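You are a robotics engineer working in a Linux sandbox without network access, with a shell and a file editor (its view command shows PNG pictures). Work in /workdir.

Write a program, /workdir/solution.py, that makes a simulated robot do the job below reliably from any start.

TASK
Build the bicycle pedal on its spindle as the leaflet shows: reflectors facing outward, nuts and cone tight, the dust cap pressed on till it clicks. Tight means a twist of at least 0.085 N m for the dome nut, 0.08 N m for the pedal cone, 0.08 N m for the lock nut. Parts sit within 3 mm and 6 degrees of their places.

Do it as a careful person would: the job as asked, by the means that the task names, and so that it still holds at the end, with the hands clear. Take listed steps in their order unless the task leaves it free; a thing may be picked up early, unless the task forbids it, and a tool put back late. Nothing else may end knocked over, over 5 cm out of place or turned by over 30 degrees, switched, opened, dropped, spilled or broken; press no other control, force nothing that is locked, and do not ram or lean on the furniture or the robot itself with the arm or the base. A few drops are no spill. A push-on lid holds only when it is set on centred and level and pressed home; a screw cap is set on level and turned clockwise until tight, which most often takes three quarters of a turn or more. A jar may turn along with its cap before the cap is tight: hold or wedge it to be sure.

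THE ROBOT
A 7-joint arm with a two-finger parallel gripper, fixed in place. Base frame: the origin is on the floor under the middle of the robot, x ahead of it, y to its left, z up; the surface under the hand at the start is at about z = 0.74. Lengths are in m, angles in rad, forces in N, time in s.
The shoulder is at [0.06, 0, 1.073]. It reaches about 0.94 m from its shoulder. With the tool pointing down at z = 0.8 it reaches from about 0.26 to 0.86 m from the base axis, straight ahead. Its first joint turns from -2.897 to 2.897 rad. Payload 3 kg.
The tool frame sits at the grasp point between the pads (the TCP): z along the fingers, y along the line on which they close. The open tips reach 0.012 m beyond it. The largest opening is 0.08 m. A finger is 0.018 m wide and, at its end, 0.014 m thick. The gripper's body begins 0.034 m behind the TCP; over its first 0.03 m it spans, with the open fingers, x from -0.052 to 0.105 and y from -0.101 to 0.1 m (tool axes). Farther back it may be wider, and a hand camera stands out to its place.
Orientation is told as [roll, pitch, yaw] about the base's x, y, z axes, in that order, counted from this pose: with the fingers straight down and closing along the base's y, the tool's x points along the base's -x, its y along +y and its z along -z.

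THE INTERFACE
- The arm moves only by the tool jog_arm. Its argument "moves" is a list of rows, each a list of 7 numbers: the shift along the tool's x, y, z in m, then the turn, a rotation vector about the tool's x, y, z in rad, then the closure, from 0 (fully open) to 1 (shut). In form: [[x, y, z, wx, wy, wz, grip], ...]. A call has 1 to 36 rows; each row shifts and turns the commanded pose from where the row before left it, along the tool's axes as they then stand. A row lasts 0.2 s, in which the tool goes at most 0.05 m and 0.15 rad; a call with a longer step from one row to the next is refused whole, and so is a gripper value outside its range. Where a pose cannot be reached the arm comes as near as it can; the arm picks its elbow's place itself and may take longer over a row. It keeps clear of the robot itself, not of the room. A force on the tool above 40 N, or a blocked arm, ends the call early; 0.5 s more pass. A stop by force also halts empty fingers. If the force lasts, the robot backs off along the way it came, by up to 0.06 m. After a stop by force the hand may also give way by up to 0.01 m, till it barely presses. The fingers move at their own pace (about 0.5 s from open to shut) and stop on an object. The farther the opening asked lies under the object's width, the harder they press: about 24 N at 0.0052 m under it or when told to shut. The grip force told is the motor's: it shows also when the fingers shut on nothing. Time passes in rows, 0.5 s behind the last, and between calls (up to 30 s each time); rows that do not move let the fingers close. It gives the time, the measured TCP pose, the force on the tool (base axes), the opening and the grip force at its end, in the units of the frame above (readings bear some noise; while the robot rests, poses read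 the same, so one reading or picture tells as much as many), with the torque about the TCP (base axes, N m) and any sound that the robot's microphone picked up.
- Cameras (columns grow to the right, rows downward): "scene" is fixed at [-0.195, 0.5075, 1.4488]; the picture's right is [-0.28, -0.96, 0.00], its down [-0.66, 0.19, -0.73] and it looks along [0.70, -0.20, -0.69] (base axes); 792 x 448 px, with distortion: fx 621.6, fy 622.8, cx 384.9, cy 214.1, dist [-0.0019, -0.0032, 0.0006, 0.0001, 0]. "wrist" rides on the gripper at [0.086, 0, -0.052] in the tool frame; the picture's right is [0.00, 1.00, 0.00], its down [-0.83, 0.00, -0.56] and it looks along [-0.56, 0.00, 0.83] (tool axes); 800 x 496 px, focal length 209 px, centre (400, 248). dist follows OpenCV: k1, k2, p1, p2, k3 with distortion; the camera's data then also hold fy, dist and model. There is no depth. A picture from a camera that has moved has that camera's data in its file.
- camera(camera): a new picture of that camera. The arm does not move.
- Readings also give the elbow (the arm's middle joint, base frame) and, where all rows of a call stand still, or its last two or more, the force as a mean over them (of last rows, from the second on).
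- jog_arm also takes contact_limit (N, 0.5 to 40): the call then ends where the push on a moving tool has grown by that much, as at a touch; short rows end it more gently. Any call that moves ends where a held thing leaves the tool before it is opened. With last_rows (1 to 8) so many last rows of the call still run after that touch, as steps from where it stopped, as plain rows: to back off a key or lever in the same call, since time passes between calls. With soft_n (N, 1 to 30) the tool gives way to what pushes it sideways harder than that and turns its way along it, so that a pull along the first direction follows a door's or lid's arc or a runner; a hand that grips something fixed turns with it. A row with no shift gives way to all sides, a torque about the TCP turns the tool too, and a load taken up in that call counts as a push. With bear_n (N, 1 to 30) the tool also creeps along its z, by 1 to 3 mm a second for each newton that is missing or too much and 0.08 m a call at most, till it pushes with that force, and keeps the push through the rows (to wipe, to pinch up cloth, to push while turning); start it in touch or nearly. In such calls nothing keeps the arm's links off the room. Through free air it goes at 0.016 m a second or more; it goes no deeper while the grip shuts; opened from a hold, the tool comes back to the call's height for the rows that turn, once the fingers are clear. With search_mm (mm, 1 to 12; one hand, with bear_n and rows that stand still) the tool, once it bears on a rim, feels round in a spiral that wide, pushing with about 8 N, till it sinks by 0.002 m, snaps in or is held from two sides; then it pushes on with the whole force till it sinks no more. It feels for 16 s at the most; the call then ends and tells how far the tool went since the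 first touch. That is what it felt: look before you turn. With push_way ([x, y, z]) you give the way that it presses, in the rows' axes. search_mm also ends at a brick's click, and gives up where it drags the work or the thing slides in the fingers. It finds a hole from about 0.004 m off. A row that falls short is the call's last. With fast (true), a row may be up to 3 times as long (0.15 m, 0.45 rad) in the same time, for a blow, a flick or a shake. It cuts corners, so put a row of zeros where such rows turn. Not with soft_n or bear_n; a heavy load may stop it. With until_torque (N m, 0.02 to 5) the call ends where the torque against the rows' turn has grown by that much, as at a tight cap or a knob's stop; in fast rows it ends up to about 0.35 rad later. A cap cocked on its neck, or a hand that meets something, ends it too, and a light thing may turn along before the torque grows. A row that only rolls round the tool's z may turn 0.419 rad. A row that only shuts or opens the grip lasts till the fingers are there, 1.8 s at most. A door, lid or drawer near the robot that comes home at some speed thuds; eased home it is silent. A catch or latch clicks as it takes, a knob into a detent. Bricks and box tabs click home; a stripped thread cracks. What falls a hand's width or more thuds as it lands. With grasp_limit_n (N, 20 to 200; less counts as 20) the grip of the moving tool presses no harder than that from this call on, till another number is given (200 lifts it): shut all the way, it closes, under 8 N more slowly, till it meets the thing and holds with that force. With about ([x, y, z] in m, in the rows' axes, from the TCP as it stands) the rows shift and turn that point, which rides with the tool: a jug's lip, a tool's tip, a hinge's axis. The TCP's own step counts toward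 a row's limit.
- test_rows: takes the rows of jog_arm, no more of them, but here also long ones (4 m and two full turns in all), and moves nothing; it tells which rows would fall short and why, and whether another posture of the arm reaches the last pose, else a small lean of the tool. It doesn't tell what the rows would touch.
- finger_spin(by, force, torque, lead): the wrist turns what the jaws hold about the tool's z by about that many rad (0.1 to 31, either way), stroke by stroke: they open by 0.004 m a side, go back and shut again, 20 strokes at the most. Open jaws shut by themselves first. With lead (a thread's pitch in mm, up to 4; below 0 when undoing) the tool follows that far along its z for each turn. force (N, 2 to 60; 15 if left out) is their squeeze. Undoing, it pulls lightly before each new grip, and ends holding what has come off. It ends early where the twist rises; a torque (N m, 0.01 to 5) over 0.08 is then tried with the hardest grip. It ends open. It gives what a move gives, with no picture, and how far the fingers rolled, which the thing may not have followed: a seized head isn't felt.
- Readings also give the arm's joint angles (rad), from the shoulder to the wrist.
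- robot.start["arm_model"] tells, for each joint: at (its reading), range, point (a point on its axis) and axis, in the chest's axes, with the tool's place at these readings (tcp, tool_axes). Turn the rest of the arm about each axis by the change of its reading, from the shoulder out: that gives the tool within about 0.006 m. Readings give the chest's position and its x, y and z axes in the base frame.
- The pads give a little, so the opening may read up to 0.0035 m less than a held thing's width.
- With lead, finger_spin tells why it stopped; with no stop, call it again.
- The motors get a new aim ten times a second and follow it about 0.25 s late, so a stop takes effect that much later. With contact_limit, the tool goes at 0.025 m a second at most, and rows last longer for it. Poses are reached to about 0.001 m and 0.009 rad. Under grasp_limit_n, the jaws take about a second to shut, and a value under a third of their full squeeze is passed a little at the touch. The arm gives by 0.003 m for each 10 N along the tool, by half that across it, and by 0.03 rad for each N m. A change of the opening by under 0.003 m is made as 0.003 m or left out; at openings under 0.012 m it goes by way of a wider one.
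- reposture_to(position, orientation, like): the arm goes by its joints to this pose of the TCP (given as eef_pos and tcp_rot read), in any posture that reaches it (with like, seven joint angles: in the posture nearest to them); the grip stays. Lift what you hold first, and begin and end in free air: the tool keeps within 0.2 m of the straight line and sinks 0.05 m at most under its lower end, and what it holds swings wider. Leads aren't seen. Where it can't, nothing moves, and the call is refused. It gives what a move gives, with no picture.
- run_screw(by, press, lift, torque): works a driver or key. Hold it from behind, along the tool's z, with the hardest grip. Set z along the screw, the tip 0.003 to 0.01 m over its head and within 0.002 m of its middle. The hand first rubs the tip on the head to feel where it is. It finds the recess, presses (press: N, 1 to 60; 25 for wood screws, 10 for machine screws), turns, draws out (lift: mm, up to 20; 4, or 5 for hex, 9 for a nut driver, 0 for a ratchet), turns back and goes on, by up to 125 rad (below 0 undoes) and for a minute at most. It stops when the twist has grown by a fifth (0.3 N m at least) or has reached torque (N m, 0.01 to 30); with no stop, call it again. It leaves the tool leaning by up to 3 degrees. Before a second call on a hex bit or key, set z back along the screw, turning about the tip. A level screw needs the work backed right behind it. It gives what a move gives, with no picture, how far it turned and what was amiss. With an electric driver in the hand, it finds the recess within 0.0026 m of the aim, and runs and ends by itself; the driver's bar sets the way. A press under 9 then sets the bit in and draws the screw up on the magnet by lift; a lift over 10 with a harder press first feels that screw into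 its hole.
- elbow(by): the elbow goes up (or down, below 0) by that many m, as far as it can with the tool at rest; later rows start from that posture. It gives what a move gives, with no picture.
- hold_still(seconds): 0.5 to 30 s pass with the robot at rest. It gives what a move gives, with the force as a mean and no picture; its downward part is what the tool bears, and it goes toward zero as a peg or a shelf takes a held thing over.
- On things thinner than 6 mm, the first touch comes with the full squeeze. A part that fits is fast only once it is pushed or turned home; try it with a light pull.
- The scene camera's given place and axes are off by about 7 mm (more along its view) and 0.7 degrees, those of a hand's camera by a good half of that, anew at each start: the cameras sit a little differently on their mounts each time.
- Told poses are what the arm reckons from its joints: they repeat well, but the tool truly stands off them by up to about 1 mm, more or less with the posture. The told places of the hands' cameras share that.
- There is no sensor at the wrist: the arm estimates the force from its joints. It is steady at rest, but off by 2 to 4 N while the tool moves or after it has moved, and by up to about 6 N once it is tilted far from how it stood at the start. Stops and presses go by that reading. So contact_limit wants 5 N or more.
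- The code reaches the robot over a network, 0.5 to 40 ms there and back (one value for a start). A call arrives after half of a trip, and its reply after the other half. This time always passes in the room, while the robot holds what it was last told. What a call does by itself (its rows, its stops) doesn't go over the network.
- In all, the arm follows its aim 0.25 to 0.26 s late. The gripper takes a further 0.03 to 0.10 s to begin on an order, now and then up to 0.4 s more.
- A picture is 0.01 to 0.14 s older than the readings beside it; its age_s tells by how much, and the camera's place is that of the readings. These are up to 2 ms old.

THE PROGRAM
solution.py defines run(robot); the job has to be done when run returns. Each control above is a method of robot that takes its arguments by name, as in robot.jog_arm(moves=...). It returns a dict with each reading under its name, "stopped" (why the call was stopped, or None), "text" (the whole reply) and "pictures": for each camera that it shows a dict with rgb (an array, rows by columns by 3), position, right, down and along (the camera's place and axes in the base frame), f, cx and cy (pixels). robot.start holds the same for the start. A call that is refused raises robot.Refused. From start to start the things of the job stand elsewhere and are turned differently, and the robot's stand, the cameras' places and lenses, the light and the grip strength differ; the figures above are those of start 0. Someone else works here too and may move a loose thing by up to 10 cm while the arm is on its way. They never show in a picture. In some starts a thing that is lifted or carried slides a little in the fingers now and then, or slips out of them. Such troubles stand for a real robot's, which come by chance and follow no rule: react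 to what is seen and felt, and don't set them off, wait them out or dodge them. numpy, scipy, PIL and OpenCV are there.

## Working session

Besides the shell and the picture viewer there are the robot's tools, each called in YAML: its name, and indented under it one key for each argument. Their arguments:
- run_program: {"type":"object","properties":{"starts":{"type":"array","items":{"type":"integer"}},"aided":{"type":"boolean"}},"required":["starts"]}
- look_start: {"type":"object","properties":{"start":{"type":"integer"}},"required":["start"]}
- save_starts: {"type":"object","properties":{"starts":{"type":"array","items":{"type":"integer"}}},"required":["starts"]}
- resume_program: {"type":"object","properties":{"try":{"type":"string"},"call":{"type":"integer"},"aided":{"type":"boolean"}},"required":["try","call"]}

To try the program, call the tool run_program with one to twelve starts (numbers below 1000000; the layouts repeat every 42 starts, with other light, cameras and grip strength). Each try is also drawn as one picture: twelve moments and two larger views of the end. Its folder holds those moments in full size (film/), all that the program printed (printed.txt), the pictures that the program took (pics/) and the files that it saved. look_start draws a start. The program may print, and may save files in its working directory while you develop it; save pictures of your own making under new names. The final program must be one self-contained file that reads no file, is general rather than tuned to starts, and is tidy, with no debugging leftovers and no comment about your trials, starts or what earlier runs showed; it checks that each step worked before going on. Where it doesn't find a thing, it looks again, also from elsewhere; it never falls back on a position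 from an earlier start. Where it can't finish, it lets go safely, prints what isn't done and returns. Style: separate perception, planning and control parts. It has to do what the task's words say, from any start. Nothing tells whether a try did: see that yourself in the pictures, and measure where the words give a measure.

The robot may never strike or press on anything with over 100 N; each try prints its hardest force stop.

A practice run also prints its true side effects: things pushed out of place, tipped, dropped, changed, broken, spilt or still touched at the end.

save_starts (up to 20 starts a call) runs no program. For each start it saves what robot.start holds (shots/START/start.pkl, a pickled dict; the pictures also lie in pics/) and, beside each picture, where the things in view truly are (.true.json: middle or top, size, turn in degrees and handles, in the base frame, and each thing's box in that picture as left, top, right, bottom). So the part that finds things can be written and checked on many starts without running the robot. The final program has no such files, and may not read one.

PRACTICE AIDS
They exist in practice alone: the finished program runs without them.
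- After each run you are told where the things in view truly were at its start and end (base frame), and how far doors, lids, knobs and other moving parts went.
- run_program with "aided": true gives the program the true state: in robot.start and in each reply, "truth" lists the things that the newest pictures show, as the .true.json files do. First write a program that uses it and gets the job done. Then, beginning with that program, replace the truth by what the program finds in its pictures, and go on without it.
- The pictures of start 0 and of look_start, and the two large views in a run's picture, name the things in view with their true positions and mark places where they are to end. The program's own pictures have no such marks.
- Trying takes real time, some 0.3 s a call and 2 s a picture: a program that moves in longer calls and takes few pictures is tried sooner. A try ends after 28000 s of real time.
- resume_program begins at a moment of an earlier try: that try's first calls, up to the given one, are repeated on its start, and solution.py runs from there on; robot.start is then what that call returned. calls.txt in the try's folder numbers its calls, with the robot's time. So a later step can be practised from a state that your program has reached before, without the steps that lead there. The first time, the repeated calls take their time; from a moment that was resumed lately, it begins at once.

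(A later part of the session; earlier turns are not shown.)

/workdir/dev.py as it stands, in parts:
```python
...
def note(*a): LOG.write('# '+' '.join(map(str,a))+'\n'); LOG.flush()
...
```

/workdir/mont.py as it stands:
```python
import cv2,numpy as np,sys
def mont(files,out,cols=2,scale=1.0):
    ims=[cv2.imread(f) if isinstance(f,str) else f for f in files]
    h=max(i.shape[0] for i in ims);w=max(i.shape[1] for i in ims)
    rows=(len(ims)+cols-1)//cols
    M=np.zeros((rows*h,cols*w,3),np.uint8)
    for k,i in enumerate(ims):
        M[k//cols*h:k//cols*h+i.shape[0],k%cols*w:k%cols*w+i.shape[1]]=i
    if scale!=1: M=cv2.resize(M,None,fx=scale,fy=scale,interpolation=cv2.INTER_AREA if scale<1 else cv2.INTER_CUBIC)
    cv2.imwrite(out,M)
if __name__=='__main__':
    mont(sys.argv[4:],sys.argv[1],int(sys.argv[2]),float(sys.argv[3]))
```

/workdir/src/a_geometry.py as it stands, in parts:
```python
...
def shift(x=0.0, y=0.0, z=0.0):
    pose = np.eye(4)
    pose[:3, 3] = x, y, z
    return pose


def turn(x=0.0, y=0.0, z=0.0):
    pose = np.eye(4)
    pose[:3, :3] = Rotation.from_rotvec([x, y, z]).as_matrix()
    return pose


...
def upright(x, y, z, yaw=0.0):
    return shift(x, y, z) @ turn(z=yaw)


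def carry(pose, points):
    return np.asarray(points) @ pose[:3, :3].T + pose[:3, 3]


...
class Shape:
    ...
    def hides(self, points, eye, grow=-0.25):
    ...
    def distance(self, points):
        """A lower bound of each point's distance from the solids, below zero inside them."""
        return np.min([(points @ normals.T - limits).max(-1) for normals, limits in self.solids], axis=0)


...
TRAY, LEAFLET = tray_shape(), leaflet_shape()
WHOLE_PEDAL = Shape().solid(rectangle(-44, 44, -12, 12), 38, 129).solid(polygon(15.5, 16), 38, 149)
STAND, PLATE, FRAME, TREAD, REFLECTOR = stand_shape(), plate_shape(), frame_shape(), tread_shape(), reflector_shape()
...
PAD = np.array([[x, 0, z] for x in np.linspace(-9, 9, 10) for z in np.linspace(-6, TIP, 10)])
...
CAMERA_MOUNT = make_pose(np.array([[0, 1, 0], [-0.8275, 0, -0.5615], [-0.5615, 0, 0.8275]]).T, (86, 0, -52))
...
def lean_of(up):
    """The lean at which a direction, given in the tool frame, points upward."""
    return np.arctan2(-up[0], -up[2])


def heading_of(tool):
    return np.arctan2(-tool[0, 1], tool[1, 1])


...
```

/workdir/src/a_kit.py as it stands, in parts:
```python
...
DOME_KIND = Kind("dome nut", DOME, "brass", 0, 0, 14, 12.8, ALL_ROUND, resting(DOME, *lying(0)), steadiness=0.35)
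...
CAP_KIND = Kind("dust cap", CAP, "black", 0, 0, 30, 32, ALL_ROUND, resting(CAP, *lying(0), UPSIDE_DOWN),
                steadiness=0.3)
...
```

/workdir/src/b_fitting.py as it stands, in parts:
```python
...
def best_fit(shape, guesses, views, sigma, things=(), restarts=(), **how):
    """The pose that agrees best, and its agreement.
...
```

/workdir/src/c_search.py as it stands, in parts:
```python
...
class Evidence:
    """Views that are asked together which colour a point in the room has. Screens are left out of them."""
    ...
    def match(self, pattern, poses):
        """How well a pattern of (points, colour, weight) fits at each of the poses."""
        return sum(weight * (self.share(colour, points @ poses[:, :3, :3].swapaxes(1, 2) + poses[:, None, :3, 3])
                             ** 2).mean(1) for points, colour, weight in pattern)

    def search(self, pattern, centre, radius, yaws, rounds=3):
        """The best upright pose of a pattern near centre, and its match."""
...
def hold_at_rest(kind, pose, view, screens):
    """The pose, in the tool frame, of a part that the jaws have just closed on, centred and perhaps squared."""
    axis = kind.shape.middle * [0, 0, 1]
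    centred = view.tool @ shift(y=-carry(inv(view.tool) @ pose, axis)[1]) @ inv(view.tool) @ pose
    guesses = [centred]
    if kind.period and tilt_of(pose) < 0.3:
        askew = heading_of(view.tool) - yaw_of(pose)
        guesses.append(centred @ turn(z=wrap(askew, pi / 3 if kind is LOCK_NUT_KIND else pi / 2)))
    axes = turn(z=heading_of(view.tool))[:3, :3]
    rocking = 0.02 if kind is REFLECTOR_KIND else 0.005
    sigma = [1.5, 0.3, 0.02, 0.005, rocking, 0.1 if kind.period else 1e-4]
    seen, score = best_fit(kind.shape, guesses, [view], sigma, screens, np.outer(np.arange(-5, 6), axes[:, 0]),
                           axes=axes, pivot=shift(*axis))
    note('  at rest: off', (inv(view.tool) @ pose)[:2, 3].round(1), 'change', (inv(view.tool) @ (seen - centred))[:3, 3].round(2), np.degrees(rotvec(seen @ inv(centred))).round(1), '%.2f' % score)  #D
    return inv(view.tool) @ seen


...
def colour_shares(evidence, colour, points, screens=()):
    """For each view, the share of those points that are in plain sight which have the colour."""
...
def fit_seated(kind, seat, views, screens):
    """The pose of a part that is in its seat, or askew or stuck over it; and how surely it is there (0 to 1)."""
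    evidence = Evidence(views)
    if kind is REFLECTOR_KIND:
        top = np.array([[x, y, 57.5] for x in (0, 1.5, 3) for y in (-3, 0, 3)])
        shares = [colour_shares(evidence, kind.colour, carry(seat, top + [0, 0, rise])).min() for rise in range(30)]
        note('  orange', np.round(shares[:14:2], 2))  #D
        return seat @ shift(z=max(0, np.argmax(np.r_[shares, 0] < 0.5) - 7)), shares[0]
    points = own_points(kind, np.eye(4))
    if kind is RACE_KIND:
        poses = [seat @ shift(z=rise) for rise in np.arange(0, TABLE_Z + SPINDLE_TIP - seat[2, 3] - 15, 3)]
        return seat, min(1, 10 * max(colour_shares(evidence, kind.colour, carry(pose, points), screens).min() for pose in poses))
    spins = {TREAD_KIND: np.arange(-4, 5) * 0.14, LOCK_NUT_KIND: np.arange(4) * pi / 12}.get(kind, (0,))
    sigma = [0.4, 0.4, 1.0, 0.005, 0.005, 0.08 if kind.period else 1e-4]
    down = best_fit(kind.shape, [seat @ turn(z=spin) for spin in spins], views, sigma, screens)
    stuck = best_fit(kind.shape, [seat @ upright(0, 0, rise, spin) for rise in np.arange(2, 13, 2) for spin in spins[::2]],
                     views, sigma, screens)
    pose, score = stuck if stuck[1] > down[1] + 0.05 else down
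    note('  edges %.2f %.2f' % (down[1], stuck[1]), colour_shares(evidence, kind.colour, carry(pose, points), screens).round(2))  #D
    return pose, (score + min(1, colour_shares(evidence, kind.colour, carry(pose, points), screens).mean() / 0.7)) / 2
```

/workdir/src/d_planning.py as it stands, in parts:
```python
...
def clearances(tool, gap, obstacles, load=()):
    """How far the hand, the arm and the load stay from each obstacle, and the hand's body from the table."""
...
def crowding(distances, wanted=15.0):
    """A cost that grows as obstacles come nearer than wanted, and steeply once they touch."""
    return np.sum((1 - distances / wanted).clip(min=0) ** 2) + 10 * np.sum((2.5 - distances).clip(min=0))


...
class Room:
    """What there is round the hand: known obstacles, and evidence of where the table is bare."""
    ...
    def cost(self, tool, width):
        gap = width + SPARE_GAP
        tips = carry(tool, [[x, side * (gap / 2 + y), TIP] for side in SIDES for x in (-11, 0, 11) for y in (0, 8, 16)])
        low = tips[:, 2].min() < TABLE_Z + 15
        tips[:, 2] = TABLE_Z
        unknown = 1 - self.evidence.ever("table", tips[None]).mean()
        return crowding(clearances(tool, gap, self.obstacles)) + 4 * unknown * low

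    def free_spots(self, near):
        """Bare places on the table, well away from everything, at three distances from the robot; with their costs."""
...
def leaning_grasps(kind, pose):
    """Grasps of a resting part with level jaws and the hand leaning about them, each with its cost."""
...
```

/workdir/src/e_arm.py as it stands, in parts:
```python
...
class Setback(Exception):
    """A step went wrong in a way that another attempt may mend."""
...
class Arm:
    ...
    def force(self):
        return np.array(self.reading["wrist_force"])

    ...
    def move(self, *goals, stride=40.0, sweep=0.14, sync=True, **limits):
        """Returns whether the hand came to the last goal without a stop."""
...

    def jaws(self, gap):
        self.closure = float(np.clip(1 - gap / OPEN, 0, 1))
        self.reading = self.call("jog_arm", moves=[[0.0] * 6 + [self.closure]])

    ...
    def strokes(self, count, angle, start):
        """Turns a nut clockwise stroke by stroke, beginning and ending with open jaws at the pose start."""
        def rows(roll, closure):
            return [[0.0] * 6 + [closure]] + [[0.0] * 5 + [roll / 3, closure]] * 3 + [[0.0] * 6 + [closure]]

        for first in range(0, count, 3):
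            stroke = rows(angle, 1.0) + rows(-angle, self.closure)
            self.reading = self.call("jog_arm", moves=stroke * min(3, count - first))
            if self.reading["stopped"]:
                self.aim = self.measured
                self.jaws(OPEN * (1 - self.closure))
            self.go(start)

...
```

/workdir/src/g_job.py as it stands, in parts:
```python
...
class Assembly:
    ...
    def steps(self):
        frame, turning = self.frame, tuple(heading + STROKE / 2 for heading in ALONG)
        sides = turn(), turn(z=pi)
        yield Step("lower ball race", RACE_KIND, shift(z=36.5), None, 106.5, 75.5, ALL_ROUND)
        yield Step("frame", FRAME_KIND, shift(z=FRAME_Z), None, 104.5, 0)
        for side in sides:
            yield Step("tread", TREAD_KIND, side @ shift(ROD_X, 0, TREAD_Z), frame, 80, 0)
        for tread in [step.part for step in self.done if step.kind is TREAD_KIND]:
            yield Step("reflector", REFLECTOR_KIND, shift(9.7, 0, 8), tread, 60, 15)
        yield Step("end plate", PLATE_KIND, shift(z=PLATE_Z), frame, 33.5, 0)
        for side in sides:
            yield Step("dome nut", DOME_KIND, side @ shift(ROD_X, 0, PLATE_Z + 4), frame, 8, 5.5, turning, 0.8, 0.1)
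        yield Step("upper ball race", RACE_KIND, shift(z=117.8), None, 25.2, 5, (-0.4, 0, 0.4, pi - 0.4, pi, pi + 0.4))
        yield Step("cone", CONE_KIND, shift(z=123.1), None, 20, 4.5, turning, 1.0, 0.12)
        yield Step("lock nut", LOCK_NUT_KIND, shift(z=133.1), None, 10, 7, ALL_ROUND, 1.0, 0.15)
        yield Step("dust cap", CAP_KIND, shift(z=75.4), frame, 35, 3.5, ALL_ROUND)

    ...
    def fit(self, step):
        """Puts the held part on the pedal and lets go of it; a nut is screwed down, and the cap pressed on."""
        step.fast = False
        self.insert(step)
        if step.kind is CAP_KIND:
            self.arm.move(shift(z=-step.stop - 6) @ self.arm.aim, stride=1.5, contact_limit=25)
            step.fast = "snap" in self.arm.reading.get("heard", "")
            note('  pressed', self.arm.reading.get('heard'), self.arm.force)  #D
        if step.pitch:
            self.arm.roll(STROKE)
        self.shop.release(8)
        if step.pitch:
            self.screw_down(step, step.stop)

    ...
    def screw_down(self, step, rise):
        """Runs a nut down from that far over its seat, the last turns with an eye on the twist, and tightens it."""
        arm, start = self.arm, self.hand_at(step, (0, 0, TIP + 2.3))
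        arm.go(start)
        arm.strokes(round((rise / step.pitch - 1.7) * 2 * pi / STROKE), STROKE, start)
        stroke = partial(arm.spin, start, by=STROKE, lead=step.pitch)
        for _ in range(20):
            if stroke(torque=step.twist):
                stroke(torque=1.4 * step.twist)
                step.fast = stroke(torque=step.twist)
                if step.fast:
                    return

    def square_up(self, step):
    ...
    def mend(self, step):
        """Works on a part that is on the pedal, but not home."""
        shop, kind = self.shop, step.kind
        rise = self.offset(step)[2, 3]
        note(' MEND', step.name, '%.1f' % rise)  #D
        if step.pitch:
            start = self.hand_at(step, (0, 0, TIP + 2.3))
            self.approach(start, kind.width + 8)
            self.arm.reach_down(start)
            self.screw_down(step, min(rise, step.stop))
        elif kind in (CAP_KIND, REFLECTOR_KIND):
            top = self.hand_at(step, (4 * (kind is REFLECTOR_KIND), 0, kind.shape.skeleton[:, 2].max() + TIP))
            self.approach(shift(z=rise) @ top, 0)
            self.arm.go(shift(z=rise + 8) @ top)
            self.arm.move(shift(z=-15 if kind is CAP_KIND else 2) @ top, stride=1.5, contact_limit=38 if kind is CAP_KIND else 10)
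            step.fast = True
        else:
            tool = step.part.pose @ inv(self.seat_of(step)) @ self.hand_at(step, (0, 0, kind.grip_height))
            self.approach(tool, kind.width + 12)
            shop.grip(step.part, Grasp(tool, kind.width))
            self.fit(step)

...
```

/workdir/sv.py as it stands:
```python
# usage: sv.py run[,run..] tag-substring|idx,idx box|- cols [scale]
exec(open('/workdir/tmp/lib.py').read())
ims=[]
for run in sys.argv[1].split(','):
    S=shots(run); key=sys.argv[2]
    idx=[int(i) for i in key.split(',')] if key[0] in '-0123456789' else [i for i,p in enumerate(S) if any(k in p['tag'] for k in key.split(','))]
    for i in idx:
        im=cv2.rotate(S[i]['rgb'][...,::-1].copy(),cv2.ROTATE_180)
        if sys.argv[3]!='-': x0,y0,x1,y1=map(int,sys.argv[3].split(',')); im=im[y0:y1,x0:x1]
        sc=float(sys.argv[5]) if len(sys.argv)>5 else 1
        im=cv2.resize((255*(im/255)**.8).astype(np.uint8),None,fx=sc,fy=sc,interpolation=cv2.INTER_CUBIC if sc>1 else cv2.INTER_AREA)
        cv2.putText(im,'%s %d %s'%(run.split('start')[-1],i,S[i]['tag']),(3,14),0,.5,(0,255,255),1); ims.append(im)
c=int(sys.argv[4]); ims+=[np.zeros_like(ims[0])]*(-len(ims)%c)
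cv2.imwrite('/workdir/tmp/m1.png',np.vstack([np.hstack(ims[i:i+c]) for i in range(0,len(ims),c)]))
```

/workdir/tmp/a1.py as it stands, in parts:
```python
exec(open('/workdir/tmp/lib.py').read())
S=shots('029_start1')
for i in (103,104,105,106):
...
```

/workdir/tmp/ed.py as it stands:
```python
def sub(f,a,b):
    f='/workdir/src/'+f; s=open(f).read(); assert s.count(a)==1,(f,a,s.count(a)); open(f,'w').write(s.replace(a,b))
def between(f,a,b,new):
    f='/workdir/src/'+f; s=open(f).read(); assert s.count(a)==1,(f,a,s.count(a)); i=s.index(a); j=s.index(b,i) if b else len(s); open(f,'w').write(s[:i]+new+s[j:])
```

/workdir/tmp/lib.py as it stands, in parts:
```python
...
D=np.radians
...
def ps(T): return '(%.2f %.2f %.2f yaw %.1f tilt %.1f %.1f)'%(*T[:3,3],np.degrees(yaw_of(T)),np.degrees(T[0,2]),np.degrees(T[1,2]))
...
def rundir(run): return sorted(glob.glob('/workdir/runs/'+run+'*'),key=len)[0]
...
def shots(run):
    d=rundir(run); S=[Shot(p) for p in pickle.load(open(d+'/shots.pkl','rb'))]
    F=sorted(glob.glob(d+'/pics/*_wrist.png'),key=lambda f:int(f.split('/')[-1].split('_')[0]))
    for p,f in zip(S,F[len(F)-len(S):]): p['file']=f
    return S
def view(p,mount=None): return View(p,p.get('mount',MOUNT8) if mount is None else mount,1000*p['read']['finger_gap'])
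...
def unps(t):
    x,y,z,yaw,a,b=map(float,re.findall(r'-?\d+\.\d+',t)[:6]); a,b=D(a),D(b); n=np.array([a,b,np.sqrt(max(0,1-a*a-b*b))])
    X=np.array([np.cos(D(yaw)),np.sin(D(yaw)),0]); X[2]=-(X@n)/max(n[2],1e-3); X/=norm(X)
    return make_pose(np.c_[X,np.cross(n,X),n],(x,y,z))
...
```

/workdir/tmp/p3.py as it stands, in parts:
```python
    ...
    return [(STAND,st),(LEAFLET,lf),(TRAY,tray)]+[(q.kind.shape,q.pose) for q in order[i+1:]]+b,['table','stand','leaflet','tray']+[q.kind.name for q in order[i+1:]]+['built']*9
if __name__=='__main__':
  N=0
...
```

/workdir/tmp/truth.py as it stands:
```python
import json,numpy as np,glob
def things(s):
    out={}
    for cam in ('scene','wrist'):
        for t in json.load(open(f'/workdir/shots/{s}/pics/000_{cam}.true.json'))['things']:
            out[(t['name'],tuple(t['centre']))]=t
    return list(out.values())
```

```bash
cd /workdir; grep -v "^#   edges\|test_rows" runs/029_start7/log.txt | cut -c1-250 | sed -n '/took reflector gap 15.1 lean 0 twist 69/,/SETBACK/p' | head -40 | grep -v "^#  seen tread\|^#  frame"; echo; grep -v "^#   edges\|test_rows" runs/029_start7/log.txt | cut -c1-250 | sed -n '/took reflector gap 14.6/,/sticks/p' | head -64 | grep -v "^#  seen tread\|^#  frame"
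```

```text
#  took reflector gap 15.1 lean 0 twist 69 hold (0.68 -0.46 -58.92 yaw 0.8 tilt -0.9 0.4)
377 r726 jog_arm {'moves': 3} t637 [460.2 632.3 833.6] [0.007, 0.0, 2.211] F[0.9, 0.9, 1.8] M[-0.06, 0.05, -0.01] g15.1/38 q0.38
378 r731 jog_arm {'moves': 27} t643 [315.3 543.8 917.9] [0.005, 0.018, -0.794] F[-0.7, 0.9, 0.8] M[-0.09, -0.13, 0.06] g15.1/38 q0.00
379 camera wrist shot 98
#   in flight: change [ 0.47 -0.11 -0.23] [0.1 0.5 0.2] 0.78 0.78 <- 0.71
380 r733 jog_arm {'moves': 3} t644 [315.5 543.1 909.1] [0.011, 0.01, -0.792] F[0.4, 0.7, 0.3] M[-0.06, -0.04, 0.08] g15.1/38 q0.00
381 r734 jog_arm {'moves': 3} t646 [316.3 543.4 909.1] [0.011, 0.01, -0.792] F[-1.0, 0.7, 0.4] M[-0.08, -0.16, 0.12] g15.1/38 q0.00
382 r735 jog_arm {'moves': 3} t647 [315.3 543.4 909.2] [0.011, 0.01, -0.792] F[0.9, 0.9, 2.0] M[-0.07, 0.09, 0.13] g15.1/38 q0.00
383 r736 jog_arm {'moves': 3} t648 [316.5 543.6 909. ] [0.012, 0.01, -0.792] F[1.0, 1.3, 1.3] M[-0.14, 0.12, 0.11] g15.1/38 q0.00
#   line [-0.65 -0.33]
384 r739 jog_arm {'moves': 23, 'contact_limit': 7} t649 [316.  543.4 907.9] [0.011, 0.008, -0.792] F[0.3, -0.3, 3.6] M[-0.02, -0.07, 0.1] g15.1/39 q0.00 {'stopped in row 5': "touch"}
#   lowered to [ 0.19  0.   60.34] [ 0.3 -0.3  3.6] True
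385 camera wrist shot 99
#   in flight: change [-1.03  0.04  0.06] [-0.  -1.  -0.2] 0.75 0.67 <- 0.61
386 r743 jog_arm {'moves': 3} t651 [316.5 542.4 908.9] [0.012, 0.021, -0.792] F[-0.1, 1.4, 0.3] M[-0.12, 0.01, 0.07] g15.1/38 q0.01
387 r744 jog_arm {'moves': 3} t652 [315.  542.7 908.8] [0.012, 0.021, -0.792] F[-0.4, 1.8, 0.8] M[-0.15, -0.01, 0.1] g15.1/38 q0.01
388 r745 jog_arm {'moves': 3} t653 [316.6 542.7 909.2] [0.012, 0.021, -0.792] F[-0.8, 1.2, 0.7] M[-0.08, -0.13, 0.08] g15.1/38 q0.01
389 r746 jog_arm {'moves': 3} t654 [316.3 542.8 909.3] [0.012, 0.021, -0.792] F[-0.2, 0.8, 1.9] M[0.03, -0.06, 0.06] g15.1/39 q0.01
#   line [-0.24 -0.07]
390 r749 jog_arm {'moves': 23, 'contact_limit': 7} t656 [316.5 543.  908. ] [0.012, 0.021, -0.792] F[0.5, -0.5, 3.6] M[0.01, -0.01, -0.05] g15.1/38 q0.01 {'stopped in row 6': "touch"}
#   lowered to [ 0.94 -0.22 60.37] [ 0.5 -0.5  3.6] True
391 r752 jog_arm {'moves': 22, 'contact_limit': 7} t658 [316.1 543.  907.5] [0.007, 0.024, -0.792] F[0.6, 0.8, 3.3] M[-0.06, -0.02, 0.04] g15.1/38 q0.01 {'stopped in row 5': "touch"}
#   lowered to [ 0.2  -0.3  59.87] [0.6 0.8 3.3] True
392 camera wrist shot 100
#   in flight: change [-6.9  -0.03  1.03] [-0.1 -7.2  0.6] 0.75 0.59 <- 0.53
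393 r756 jog_arm {'moves': 3} t659 [316.2 543.6 909.2] [0.007, 0.148, -0.783] F[0.7, 1.4, 1.5] M[-0.09, 0.05, 0.16] g15.1/38 q0.07
394 r757 jog_arm {'moves': 3} t660 [316.9 543.4 908.8] [0.007, 0.148, -0.783] F[0.4, 1.0, 2.4] M[-0.22, -0.12, 0.15] g15.1/37 q0.07
395 r758 jog_arm {'moves': 3} t661 [316.7 543.4 908.9] [0.007, 0.148, -0.783] F[-0.2, 1.2, 1.6] M[-0.17, -0.05, 0.07] g15.1/38 q0.07
396 r759 jog_arm {'moves': 3} t662 [316.5 544.6 908.8] [0.007, 0.148, -0.783] F[-0.7, 0.0, -0.3] M[-0.05, -0.18, 0.05] g15.1/38 q0.07
#   line [ 0.35 -0.98]
397 r762 jog_arm {'moves': 21, 'contact_limit': 7} t664 [317.4 543.  907.9] [0.007, 0.148, -0.783] F[0.2, 0.0, 5.7] M[-0.21, -0.05, 0.06] g15.1/37 q0.07 {'stopped in row 4': "touch"}
#   lowered to [ 1.05 -0.12 58.6 ] [0.2 0.  5.7] True
398 camera wrist shot 101
#   in flight: change [-5.45  0.22 -2.34] [ 0.  -5.6 -0.9] 0.76 0.51 <- 0.31
399 r766 jog_arm {'moves': 3} t665 [315.  543.6 909.6] [0.003, 0.244, -0.799] F[0.3, 1.9, 0.8] M[-0.27, 0.02, 0.06] g15.1/38 q0.12
400 r767 jog_arm {'moves': 3} t666 [316.3 543.5 908.9] [0.003, 0.244, -0.799] F[1.0, 0.8, 1.7] M[-0.24, 0.02, 0.14] g15.1/38 q0.12
401 r768 jog_arm {'moves': 3} t668 [315.9 543.6 909.2] [0.003, 0.244, -0.799] F[1.5, 0.8, 0.0] M[-0.15, 0.14, 0.15] g15.1/38 q0.12
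#   line [ 0.02 -0.01]
402 r771 jog_arm {'moves': 23, 'contact_limit': 7} t669 [316.6 543.1 907.8] [0.005, 0.243, -0.799] F[1.1, 0.3, 2.2] M[-0.13, 0.09, 0.12] g15.1/38 q0.12 {'stopped in row 5': "touch"}
#   lowered to [3.000e-01 4.000e-02 5.978e+01] [1.1 0.3 2.2] True

#  took reflector gap 14.6 lean 20 twist 62 hold (39.90 -0.48 -29.01 yaw 0.5 tilt -54.1 0.4)
458 r882 jog_arm {'moves': 3} t780 [361.8 470.8 780.6] [0.003, -0.34, 2.074] F[0.4, 1.1, 0.8] M[-0.07, 0.0, 0.12] g14.6/38 q0.05
460 r888 jog_arm {'moves': 34} t788 [129.4 713.4 845.3] [0.007, 1.234, -2.188] F[-0.1, -3.7, 2.4] M[-0.09, -0.1, 0.27] g14.6/38 q-0.27
461 r888 jog_arm {'moves': 2} t789 [128.3 713.5 846.8] [0.007, 1.234, -2.18] F[0.8, -2.7, 1.3] M[0.06, -0.15, 0.26] g14.6/38 q-0.27
462 camera wrist shot 120
#   in flight: change [-0.66  0.36  2.16] [-0.   1.5 -0.4] 0.77 0.77 <- 0.51
464 r891 jog_arm {'moves': 11} t792 [127.8 712.6 848.8] [0.007, 1.211, 3.049] F[-1.1, -2.6, 0.6] M[0.15, 0.02, 0.24] g14.6/38 q-0.13
465 camera wrist shot 121
#   in flight: change [-0.22 -0.    0.09] [-0. -0.  0.] 0.65 0.65 <- 0.65
466 r894 jog_arm {'moves': 3} t794 [128.6 712.5 800.5] [0.005, 1.211, 3.049] F[-0.1, -2.6, 1.0] M[0.22, 0.05, 0.26] g14.6/38 q-0.12
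467 r895 jog_arm {'moves': 9, 'contact_limit': 6} t796 [128.5 712.5 788.7] [0.003, 1.213, 3.047] F[0.6, -3.4, 2.2] M[0.21, 0.06, 0.3] g14.6/38 q-0.12
468 r896 jog_arm {'moves': 1, 'contact_limit': 6} t797 [128.4 712.5 788.7] [0.002, 1.213, 3.047] F[0.7, -3.2, 3.0] M[0.23, 0.03, 0.3] g14.6/38 q-0.12
469 r896 jog_arm {'moves': 1} t797 [128.3 712.3 787.9] [0.003, 1.213, 3.047] F[-1.4, -2.6, 1.4] M[0.17, 0.08, 0.32] g24.6/0 q-0.12
470 r897 jog_arm {'moves': 6} t799 [127.8 712.6 859. ] [0.002, 1.213, 3.047] F[-0.6, -4.9, -0.3] M[0.28, -0.11, 0.48] g24.6/0 q-0.15
471 r897 jog_arm {'moves': 1} t800 [127.8 712.6 858.9] [0.002, 1.213, 3.047] F[-0.5, -4.8, -0.3] M[0.27, -0.1, 0.47] g29.6/0 q-0.15
472 r898 jog_arm {'moves': 35} t802 [128.8 711.5 858.5] [-0.007, 1.091, 2.728] F[-1.1, -2.0, 0.9] M[0.15, -0.04, 0.21] g29.6/0 q-0.19 {'out of reach, approached as far as the arm can': 'row 5 (row 5: the arm is stretched; short by 0.001 m and 0.087 r
473 r899 jog_arm {'moves': 29} t803 [128.4 711.2 858.6] [0.002, 1.084, 2.733] F[0.7, -2.3, 0.5] M[0.25, -0.03, 0.2] g29.6/0 q-0.18 {'out of reach, approached as far as the arm can': 'row 1 (row 1: the arm is stretched; short by 0.001 m and 0.105 rad)
474 r900 jog_arm {'moves': 29} t804 [128.7 710.  858.8] [0.0, 1.084, 2.723] F[-0.1, -2.0, 0.8] M[0.27, -0.03, 0.17] g29.6/0 q-0.18 {'out of reach, approached as far as the arm can': 'row 1 (row 1: the arm is stretched; short by 0.001 m and 0.105 rad)
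# SETBACK the arm does not reach its goal [129. 710. 859.]
475 r900 jog_arm {'moves': 5} t805 [128.3 710.3 908.8] [0.002, 1.084, 2.724] F[0.0, -1.9, -0.4] M[0.19, -0.02, 0.23] g29.6/0 q-0.23
476 r901 jog_arm {'moves': 12} t808 [274.3 575.9 911.8] [0.001, 0.0, 2.883] F[0.1, 1.1, 0.0] M[-0.06, -0.01, 0.1] g29.6/0 q0.12
477 camera wrist shot 122
478 r904 jog_arm {'moves': 22} t813 [302.5 575.3 911.3] [0.002, 0.0, 0.265] F[0.3, 1.8, 0.8] M[-0.12, 0.13, 0.05] g29.6/0 q-0.31
479 camera wrist shot 123
480 r910 jog_arm {'moves': 1} t818 [302.5 575.3 911.3] [0.002, 0.0, 0.265] F[0.3, 2.0, 0.6] M[-0.14, 0.13, 0.06] g29.6/0 q-0.31
481 r911 jog_arm {'moves': 10} t821 [143.5 711.4 850. ] [0.001, -0.002, -0.092] F[-0.4, 0.0, 0.5] M[0.1, -0.04, 0.12] g29.6/0 q-0.27
482 camera wrist shot 124
#  confirm reflector (142.93 711.19 740.01 yaw 175.3 tilt -0.4 0.0) moved 0.7 0.83
483 r912 jog_arm {'moves': 2} t822 [142.8 710.5 825.2] [0.002, -0.002, -0.083] F[1.0, 1.1, 0.3] M[-0.04, 0.17, 0.01] g29.6/0 q-0.28
484 camera wrist shot 125
#  confirm reflector (142.95 711.20 740.01 yaw 175.0 tilt -0.5 0.0) moved 0.0 0.82
485 r915 jog_arm {'moves': 9, 'contact_limit': 9} t825 [142.3 711.2 798.8] [0.0, -0.007, -0.084] F[0.2, 0.5, 0.5] M[-0.02, 0.01, 0.09] g29.6/0 q-0.27
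486 r915 jog_arm {'moves': 1} t826 [142.2 711.2 798.8] [0.0, -0.007, -0.084] F[0.2, 0.5, 0.5] M[-0.01, 0.01, 0.1] g15.1/38 q-0.27
487 camera wrist shot 126
#   at rest: off [-0.5 -0.4] change [-0.26 -0.28 -0.01] [-0.3 -1.   0.5] 0.80
#  took reflector gap 15.1 lean 1 twist -88 hold (0.78 -0.28 -59.07 yaw -179.7 tilt -1.1 0.2)
488 r917 jog_arm {'moves': 3} t827 [142.3 711.1 823.6] [0.0, -0.007, -0.084] F[0.8, 0.7, 0.6] M[0.01, 0.12, 0.09] g15.1/38 q-0.28
489 r921 jog_arm {'moves': 25} t833 [315.2 545.9 917.5] [0.007, 0.016, 2.367] F[-0.4, 0.5, -0.2] M[-0.03, -0.13, 0.19] g15.1/39 q-0.05
490 camera wrist shot 127
#   in flight: change [ 0.49 -0.07  0.09] [0.1 0.5 0.4] 0.72 0.72 <- 0.67
491 r924 jog_arm {'moves': 3} t834 [314.  546.7 909. ] [0.005, 0.009, 2.381] F[1.0, 0.7, 0.7] M[-0.09, 0.04, 0.14] g15.1/38 q-0.04
492 r924 jog_arm {'moves': 3} t836 [314.2 545.7 909.7] [0.005, 0.009, 2.381] F[1.1, 0.5, 1.1] M[-0.06, 0.02, 0.08] g15.1/38 q-0.04
493 r925 jog_arm {'moves': 3} t837 [314.8 546.2 909.1] [0.005, 0.009, 2.381] F[1.0, 0.4, 0.5] M[-0.02, -0.02, 0.0] g15.1/38 q-0.04
494 r926 jog_arm {'moves': 3} t838 [314.3 545.8 909.6] [0.005, 0.009, 2.381] F[1.2, 1.0, 0.2] M[-0.1, 0.09, 0.05] g15.1/37 q-0.07
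#   line [-0.07  0.34]
495 r929 jog_arm {'moves': 23, 'contact_limit': 7} t839 [314.7 546.4 907.7] [0.005, 0.009, 2.381] F[-0.2, 1.8, 3.1] M[-0.1, -0.07, 0.07] g15.1/38 q-0.07 {'stopped in row 6': "touch"}
#   lowered to [ 0.47  0.26 59.84] [-0.2  1.8  3.1] True
496 r933 jog_arm {'moves': 21, 'contact_limit': 7} t841 [314.7 546.7 907.2] [0.003, 0.009, 2.381] F[0.1, 1.2, 3.8] M[-0.11, -0.12, 0.09] g15.1/38 q-0.07 {'stopped in row 6': "touch"}
#   lowered to [ 0.55  0.64 59.34] [0.1 1.2 3.8] True
497 camera wrist shot 128
#   in flight: change [ 6.    0.08 -0.64] [-0.1  6.3  0.8] 0.69 0.59 <- 0.44
498 r937 jog_arm {'moves': 3} t843 [315.  545.4 908.4] [0.002, -0.098, 2.388] F[-0.2, 1.0, 1.7] M[-0.07, -0.04, 0.07] g15.1/38 q-0.01
499 r938 jog_arm {'moves': 3} t844 [314.8 545.6 908.4] [0.002, -0.098, 2.389] F[0.2, 0.9, 0.5] M[-0.03, 0.06, 0.09] g15.1/38 q-0.01
#   line [-0.1  -0.05]
500 r941 jog_arm {'moves': 22, 'contact_limit': 7} t845 [315.3 545.6 907.7] [0.002, -0.098, 2.389] F[0.3, 0.2, 2.2] M[0.11, 0.02, 0.14] g15.1/38 q-0.01 {'stopped in row 5': "touch"}
#   lowered to [ 1.11 -0.43 60.11] [0.3 0.2 2.2] True
501 camera wrist shot 129
#   in flight: change [ 0.33  0.13 -0.08] [-0.1  0.3 -0. ] 0.68 0.62 <- 0.61
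502 r945 jog_arm {'moves': 3} t847 [314.6 546.6 909. ] [0.0, -0.11, 2.39] F[0.5, 1.2, 1.1] M[0.02, 0.06, 0.14] g15.1/37 q-0.00
503 r945 jog_arm {'moves': 3} t848 [315.4 546.3 908.8] [0.0, -0.11, 2.39] F[0.5, 1.3, 1.1] M[0.0, -0.04, 0.05] g15.1/38 q-0.00
504 r946 jog_arm {'moves': 3} t849 [314.2 546.4 908.8] [0.0, -0.11, 2.39] F[0.6, 0.5, 1.0] M[-0.05, 0.1, 0.04] g15.1/37 q0.00
```

```bash
cd /workdir; python3 sv.py 029_start7 122,123,98,127 280,150,520,380 4 1.8; python3 - <<'E'
exec(open('/workdir/tmp/lib.py').read())
S=shots('029_start7'); print([t for t in S[122]['truth'] if 'tread' in t['name']])
E
```

```text
[{'name': 'rubber tread', 'centre': [0.267, 0.593, 0.816], 'size': [0.027, 0.024, 0.068], 'yaw': 137.0, 'tilt': 0, 'foot_top_z': [0.782, 0.85]}, {'name': 'rubber tread', 'centre': [0.309, 0.552, 0.816], 'size': [0.027, 0.024, 0.068], 'yaw': -44.0, 'tilt': 180, 'foot_top_z': [0.782, 0.85]}]
```

View /workdir/tmp/m1.png

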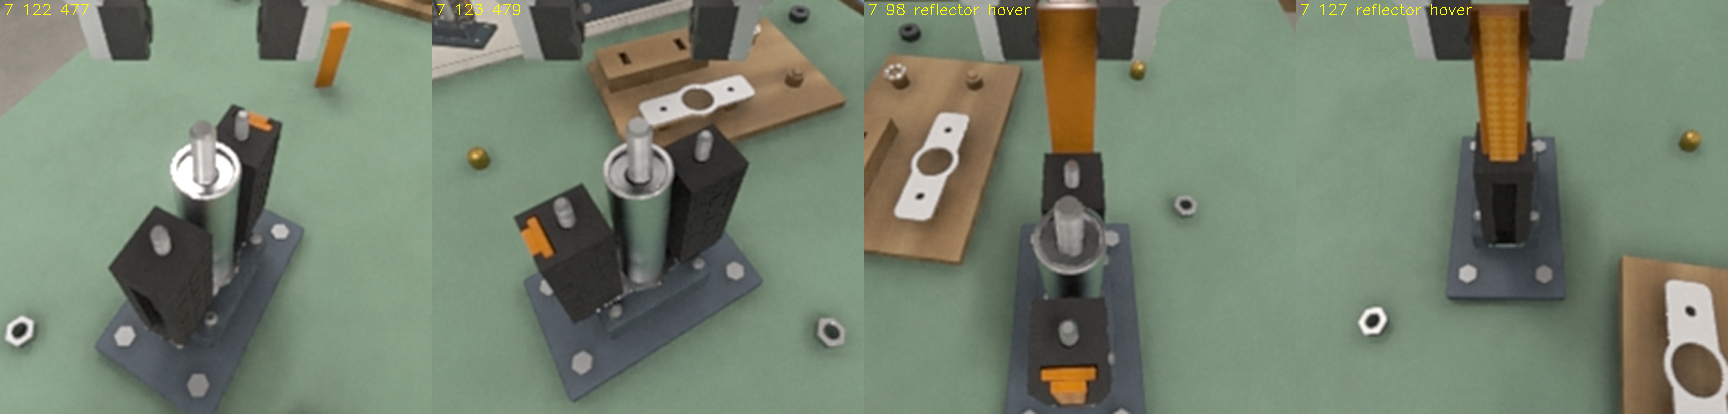

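```bash
cd /workdir
cat > tmp/w1.py <<'E'
exec(open('/workdir/tmp/lib.py').read())
def world(run):
    L=open(rundir(run)+'/log.txt').read(); S=shots(run)
    stand=unps(re.search(r'# stand (\(.*?\))',L)[1]); m=re.search(r'# tray (\(.*?\)) leaflet (\(.*?\))',L); tray,leaf=unps(m[1]),unps(m[2])
    n=len(re.findall('camera wrist',L[:L.index('# stand')])); mount=S[n]['mount']
    views=[view(p,mount) for p in S[n-10:n]]
    return stand,tray,leaf,views,S
if __name__=='__main__':
    stand,tray,leaf,views,S=world('029_start1')
    pose=unps('(298.34 511.02 747.00 yaw -174.9 tilt 57.1 4.9)'); print(pose.round(2))
    pose=upright(304,511,740,0)@turn(z=D(5))@DOME_KIND.rests[1]
    obs=[(STAND,stand),(TRAY,tray),(LEAFLET,leaf),(WHOLE_PEDAL,stand)]
    room=Room(obs,Evidence(views))
    print(ps(stand),ps(tray),[sh.distance(carry(inv(p),pose[:3,3])).round() for sh,p in obs])
    G=sorted(leaning_grasps(DOME_KIND,pose),key=lambda g:g[0]); print(len(G))
    spots=room.free_spots(pose[:3,3])
    R=[]
    for c,g in G:
        R.append((room.cost(g.tool,g.width),c,np.degrees(heading_of(g.tool)),np.degrees(lean_of(g.tool[2,:3])),np.degrees(lean_of((inv(g.tool)@pose)[:3,2])),clearances(g.tool,28,obs).round()))
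    for r in sorted(R,key=lambda r:r[0])[:12]: print(np.round(r[:5],1),r[5])
    for r in sorted([r for r in R if abs(r[4])<80],key=lambda r:r[0])[:12]: print(np.round(r[:5],1),r[5])
E
python3 tmp/w1.py; python3 sv.py 029_start1 117,118,119 100,0,700,496 3 0.9
```

```text
[[-0.0000e+00  9.0000e-02  1.0000e+00  2.9834e+02]
 [-0.0000e+00 -1.0000e+00  9.0000e-02  5.1102e+02]
 [ 1.0000e+00 -0.0000e+00  0.0000e+00  7.4700e+02]
 [ 0.0000e+00  0.0000e+00  0.0000e+00  1.0000e+00]]
(218.33 571.14 740.00 yaw 134.9 tilt -0.0 0.0) (331.18 436.70 739.98 yaw -44.6 tilt 0.0 -0.0) [np.float64(37.0), np.float64(14.0), np.float64(105.0), np.float64(55.0)]
132
[36.2  1.   5.   0.  90. ] [47. 11. -1. 47. 13.]
[  36.2    1.  -175.     0.   -90. ] [47. 11. -1. 22. 12.]
[39.6  0.   5.   0.  90. ] [47. 11. -1. 47. 11.]
[  39.7    0.  -175.     0.   -90. ] [47. 11. -1. 26.  9.]
[ 5.20e+01  1.00e-01 -1.75e+02  5.00e+00 -8.50e+01] [44. 10. -2. 19. 13.]
[  52.     1.1 -175.     5.   -85. ] [44. 13. -2. 18. 16.]
[52.1  0.2  5.  -5.  85. ] [45. 10. -2. 42. 10.]
[52.1  1.2  5.  -5.  85. ] [45. 13. -2. 42. 10.]
[  52.6    1.1 -175.    -5.   -95. ] [45. 11. -2. 29.  4.]
[52.6  1.2  5.   5.  95. ] [44. 11. -2. 52.  4.]
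[ 57.    1.7   5.  -40.   50. ] [23. 10. -3. 32.  9.]
[ 57.2   2.7   5.  -40.   50. ] [23. 11. -3. 29. 10.]
[ 57.    1.7   5.  -40.   50. ] [23. 10. -3. 32.  9.]
[ 57.2   2.7   5.  -40.   50. ] [23. 11. -3. 29. 10.]
[ 63.4   2.4   5.  -35.   55. ] [29.  9. -4. 37.  8.]
[ 63.4   1.4   5.  -35.   55. ] [29. 10. -4. 34.  8.]
[ 63.4   2.7   5.  -40.   50. ] [23.  9. -4. 35.  7.]
[ 63.8   2.4   5.  -35.   55. ] [29. 10. -4. 30.  7.]
[ 67.4   0.6   5.  -20.   70. ] [39. 10. -4. 37.  8.]
[  67.7    0.6 -175.    20.   -70. ] [14. 10. -4.  5. 20.]
[ 67.7   1.6   5.  -20.   70. ] [39. 11. -4. 33.  7.]
[  67.8    0.2 -175.    10.   -80. ] [34. 10. -4. 16. 17.]
[  67.9    1.2 -175.    10.   -80. ] [34. 13. -4. 12. 19.]
[  68.     1.6 -175.    20.   -70. ] [14. 11. -4.  3. 20.]
```

View /workdir/tmp/m1.png

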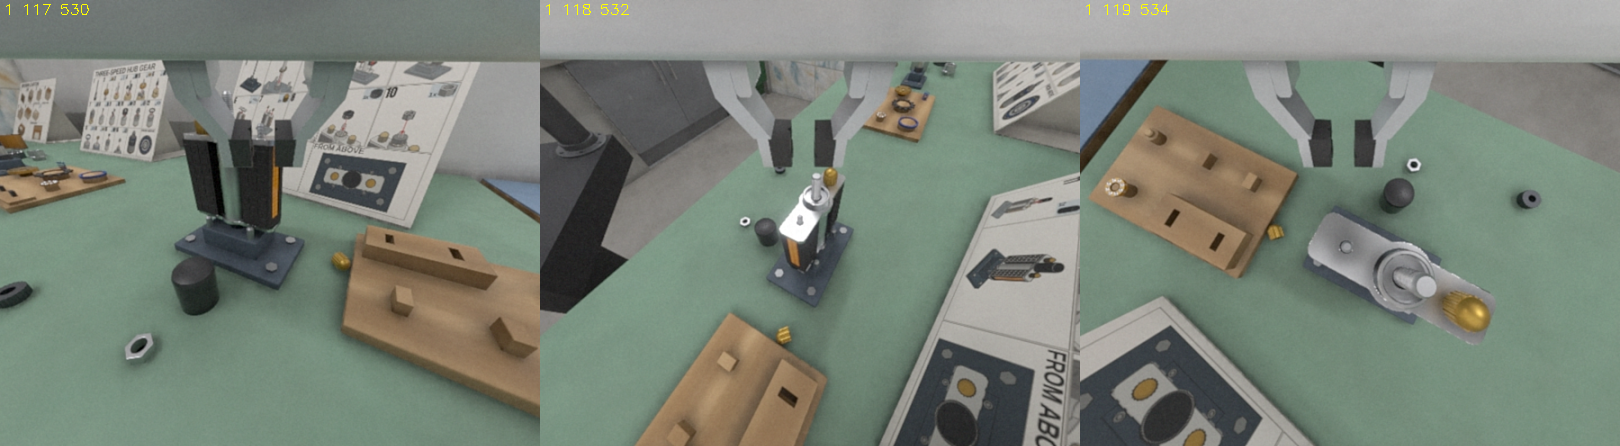

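```bash
cd /workdir; python3 - <<'E'
import glob,re
for d in sorted(glob.glob('runs/02[679]_start*')):
    try: L=open(d+'/log.txt').read().split('\n')
    except: continue
    out=[]; k=None; first=False
    for l in L:
        m=re.match(r'#  took (.*?) gap',l)
        if m: k=m[1]; first=True
        m=re.match(r'#   in flight: change \[(.*?)\]',l)
        if m and first:
            first=False; z=float(m[1].split()[2])
            if abs(z)>0.9: out.append('%s %.1f'%(k,z))
        if 'left the tool' in l and not l.startswith('#'): out.append('DROP '+k)
    print(d[5:],sum('took' in l for l in L),out)
E
cat runs/029_start7/printed.txt | tail -12 | cut -c1-300; ls runs/029_start7
```

```text
026_start0 16 ['lock nut 4.6', 'reflector 1.9', 'lock nut 4.6']
026_start27 8 []
026_start8 13 ['tread 3.9', 'reflector 2.1', 'reflector 2.3']
027_start8 0 []
029_start0 16 ['dust cap 1.2']
029_start1 10 ['dome nut 4.1']
029_start12 14 []
029_start27 9 ['frame 0.9']
029_start3 6 []
029_start4 15 []
029_start5 15 []
029_start6 14 []
029_start7 11 ['DROP tread', 'dust cap -1.3', 'reflector 2.2']
029_start9 14 ['DROP reflector', 'lock nut 2.3']
Setback: the hand does not come down to the part.
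Setback: the hand does not come down to the part.
Setback: the hand does not come down to the part.
Setback: the reflector is not in its place.
Setback: the arm does not reach its goal.
Setback: the reflector sticks 60 mm over its seat.
Setback: the reflector sticks 59 mm over its seat.
Setback: the reflector sticks 59 mm over its seat.
Setback: the reflector sticks 62 mm over its seat.
Setback: the reflector is not in its place.
Setback: the reflector is not where it was.
Not finished, as there were too many setbacks. Stopped at: reflector.
calls.txt
film
film.png
log.txt
pics
printed.txt
shots.pkl
solution.py
```

```bash
cd /workdir; python3 - <<'E'
exec(open('tmp/ed.py').read())
sub('c_search.py','''        shares = [colour_shares(evidence, kind.colour, carry(seat, top + [0, 0, rise])).min() for rise in range(30)]
        note('  orange', np.round(shares[:14:2], 2))  #D
        return seat @ shift(z=max(0, np.argmax(np.r_[shares, 0] < 0.5) - 7)), shares[0]
''','''        shares = np.array([colour_shares(evidence, kind.colour, carry(seat, top + [0, 0, rise])) for rise in range(30)])
        note('  orange', shares[0].round(2), np.round(shares.min(1)[:14:2], 2))  #D
        return seat @ shift(z=max(0, np.argmax(np.r_[shares.min(1), 0] < 0.5) - 9)), 1.3 * shares[0].max()
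''')
sub('c_search.py','''    seen, score = best_fit(kind.shape, guesses, [view], sigma, screens, np.outer(np.arange(-5, 6), axes[:, 0]),
                           axes=axes, pivot=shift(*axis))
''','''    seen, score = best_fit(kind.shape, guesses, [view], sigma, screens, np.outer(np.arange(-5, 6), axes[:, 0]),
                           axes=axes, pivot=shift(*axis))
    seen = seen if score > 0.3 else guesses[-1]
''')
sub('d_planning.py','''        return crowding(clearances(tool, gap, self.obstacles)) + 4 * unknown * low
''','''        sight = carry(tool, [*PAD[[9, 95, 99]], CAMERA_MOUNT[:3, 3]])
        hidden = sum(shape.hides(*np.split(carry(inv(pose), sight), [3]), 3).mean() for shape, pose in self.obstacles)
        return crowding(clearances(tool, gap, self.obstacles)) + 4 * unknown * low + 2 * hidden
''')
sub('g_job.py','shift(9.7, 0, 8), tread, 60, 15)','shift(9.7, 0, 8), tread, 60, 19)')
sub('g_job.py','''            self.arm.move(shift(z=-step.stop - 6) @ self.arm.aim, stride=1.5, contact_limit=25)
            step.fast = "snap" in self.arm.reading.get("heard", "")
            note('  pressed', self.arm.reading.get('heard'), self.arm.force)  #D
''','''            step.fast = self.arm.press(shift(z=-step.stop) @ self.arm.aim, 28)
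''')
sub('g_job.py','''            self.arm.move(shift(z=-15 if kind is CAP_KIND else 2) @ top, stride=1.5, contact_limit=38 if kind is CAP_KIND else 10)
            step.fast = True
''','''            self.arm.press(top, 36 if kind is CAP_KIND else 6)
            step.fast = True
''')
sub('e_arm.py','''    def jaws(self, gap):''','''    def press(self, goal, most):
        """Pushes down harder and harder at a pose, up to that many N. Returns whether something has clicked."""
        for depth in np.arange(0, 14, 1.5):
            free = self.move(shift(z=-depth) @ goal, shift(z=-depth) @ goal, stride=1.5, sync=False)
            note('  pressed', self.reading.get('heard'), self.force, (self.measured - goal)[:3, 3].round(1))  #D
            if "snap" in self.reading.get("heard", ""):
                return True
            if not free or self.force[2] > most or (self.measured - goal)[2, 3] < -3:
                break
        return False

    def jaws(self, gap):''')
sub('e_arm.py','''            if self.reading["stopped"]:
                self.aim = self.measured
''','''            if "thud" in self.reading.get("heard", ""):
                raise Setback("something has fallen")
            if self.reading["stopped"]:
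                self.aim = self.measured
''')
sub('g_job.py','''            if stroke(torque=step.twist):
                stroke(torque=1.4 * step.twist)
                step.fast = stroke(torque=step.twist)
                if step.fast:
                    return
''','''            if stroke(torque=step.twist):
                stroke(torque=1.4 * step.twist)
                step.fast = stroke(torque=step.twist)
            if step.fast or arm.gap < step.kind.width + 3:
                return
''')
E
grep -h -B1 "^#   spin" runs/029_start{0,4,5,6,9,12}/log.txt | grep -o " g[0-9.]*/" | sort | uniq -c | sort -k2 | awk '{printf "%s%s ",$1,$2}'; echo; grep -h "elbow" runs/029_start*/log.txt | grep "^#" | awk '{printf "%s>%s ",$3,$5}' | cut -c1-900; echo; for s in 0 4 5 6 9 12; do echo == $s; python3 - <<E
import re
L=open('runs/029_start$s/log.txt').read().split('\n'); t=0; o=[]
for l in L:
    m=re.search(r' t(\d+) ',l)
    if m: t=int(m[1])
    if l.startswith('# STEP'): o.append('%s@%d'%(l[7:12],t))
    if 'SQUARE' in l: o.append('SQ'+l.split()[-1])
print(' '.join(o),t)
E
done
```

```text
1g21.1/ 8g21.5/ 14g21.6/ 4g21.7/ 2g21.8/ 11g22.0/ 7g22.1/ 14g22.2/ 5g22.3/ 4g22.5/ 21g22.6/ 15g22.7/ 8g22.8/ 5g22.9/ 1g23.3/ 1g23.7/ 4g23.8/ 1g23.9/ 3g29.0/ 3g29.1/ 8g29.2/ 1g29.3/ 1g29.8/ 1g30.0/ 1g30.2/ 2g30.4/ 1g30.5/ 3g31.0/ 7g31.1/ 14g31.2/ 6g31.3/ 
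73>49 81>63 -71>-49 -73>-51 -67>-36 -74>-41 -60>-29 -75>-54 -62>-33 -69>-45 -65>-41 -67>-38 -81>-57 -66>-40 -74>-47 -73>-56 -75>-54 -83>-62 -76>-54 -84>-29 -79>-62 -90>-33 143>83 61>40 -68>-46 -73>-43 -75>-48 -81>-68 -65>-44 -82>-8 61>40 -82>-9 -62>-33 -62>-37 70>49 62>34 -75>-54 -62>-36 -81>-60 -83>-61 -81>-59 -65>-33 69>51 74>50 -61>-42 63>53 -96>-36 72>48 74>55 -183>-64 -118>-40 -69>-43 -60>-30 -99>-46 -78>-57 -74>-54 -95>-38 -67>-39 77>56 77>57 69>14 -74>-50 -87>-61 -62>-28 -256>-130 -60>-27 -252>-148 -72>-51 -234>-53 -66>-42 -65>-34 70>50 -79>-56 -64>-31 -84>-68 -61>-29 -84>-72 -60>-32 

== 0
lower@135 frame@166 tread@206 tread@271 refle@316 SQ2.8 refle@381 end p@420 SQ4.4 dome @482 SQ2.9 SQ4.0 SQ2.8 dome @817 upper@1021 SQ3.3 SQ3.0 SQ2.6 cone@1125 lock @1312 SQ3.1 SQ3.3 SQ2.6 dust @1605 1684
== 4
lower@103 frame@142 tread@189 tread@230 refle@278 refle@326 end p@368 dome @406 SQ3.7 SQ4.8 SQ4.8 dome @688 SQ3.1 SQ5.0 SQ2.8 upper@964 SQ3.4 SQ3.5 SQ5.3 cone@1066 lock @1247 dust @1469 1546
== 5
lower@88 frame@144 tread@190 tread@259 refle@306 refle@349 SQ3.1 end p@411 dome @456 SQ5.6 SQ4.6 SQ5.1 dome @745 SQ6.5 SQ4.0 SQ3.8 upper@1026 SQ3.8 SQ4.1 SQ4.0 cone@1127 SQ3.5 SQ4.1 SQ3.0 lock @1374 SQ2.7 SQ4.1 SQ3.2 dust @1671 SQ3.8 SQ6.2 SQ3.4 1787
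== 6
lower@81 frame@115 tread@159 tread@205 refle@246 refle@288 end p@328 dome @366 dome @574 SQ3.5 SQ2.6 SQ3.7 upper@851 SQ4.2 SQ3.4 SQ2.9 cone@953 SQ2.8 lock @1167 dust @1390 SQ4.3 1489
== 9
lower@34 frame@93 tread@136 tread@183 SQ3.4 refle@250 refle@292 SQ33.6 SQ7.1 end p@407 dome @444 SQ2.6 dome @678 SQ2.9 SQ3.4 upper@935 SQ2.9 cone@994 lock @1170 dust @1405 SQ2.8 1508
== 12
lower@88 frame@120 tread@163 tread@199 refle@239 refle@280 end p@321 dome @360 SQ5.4 dome @595 upper@799 cone@834 lock @1038 dust @1249 1325
```

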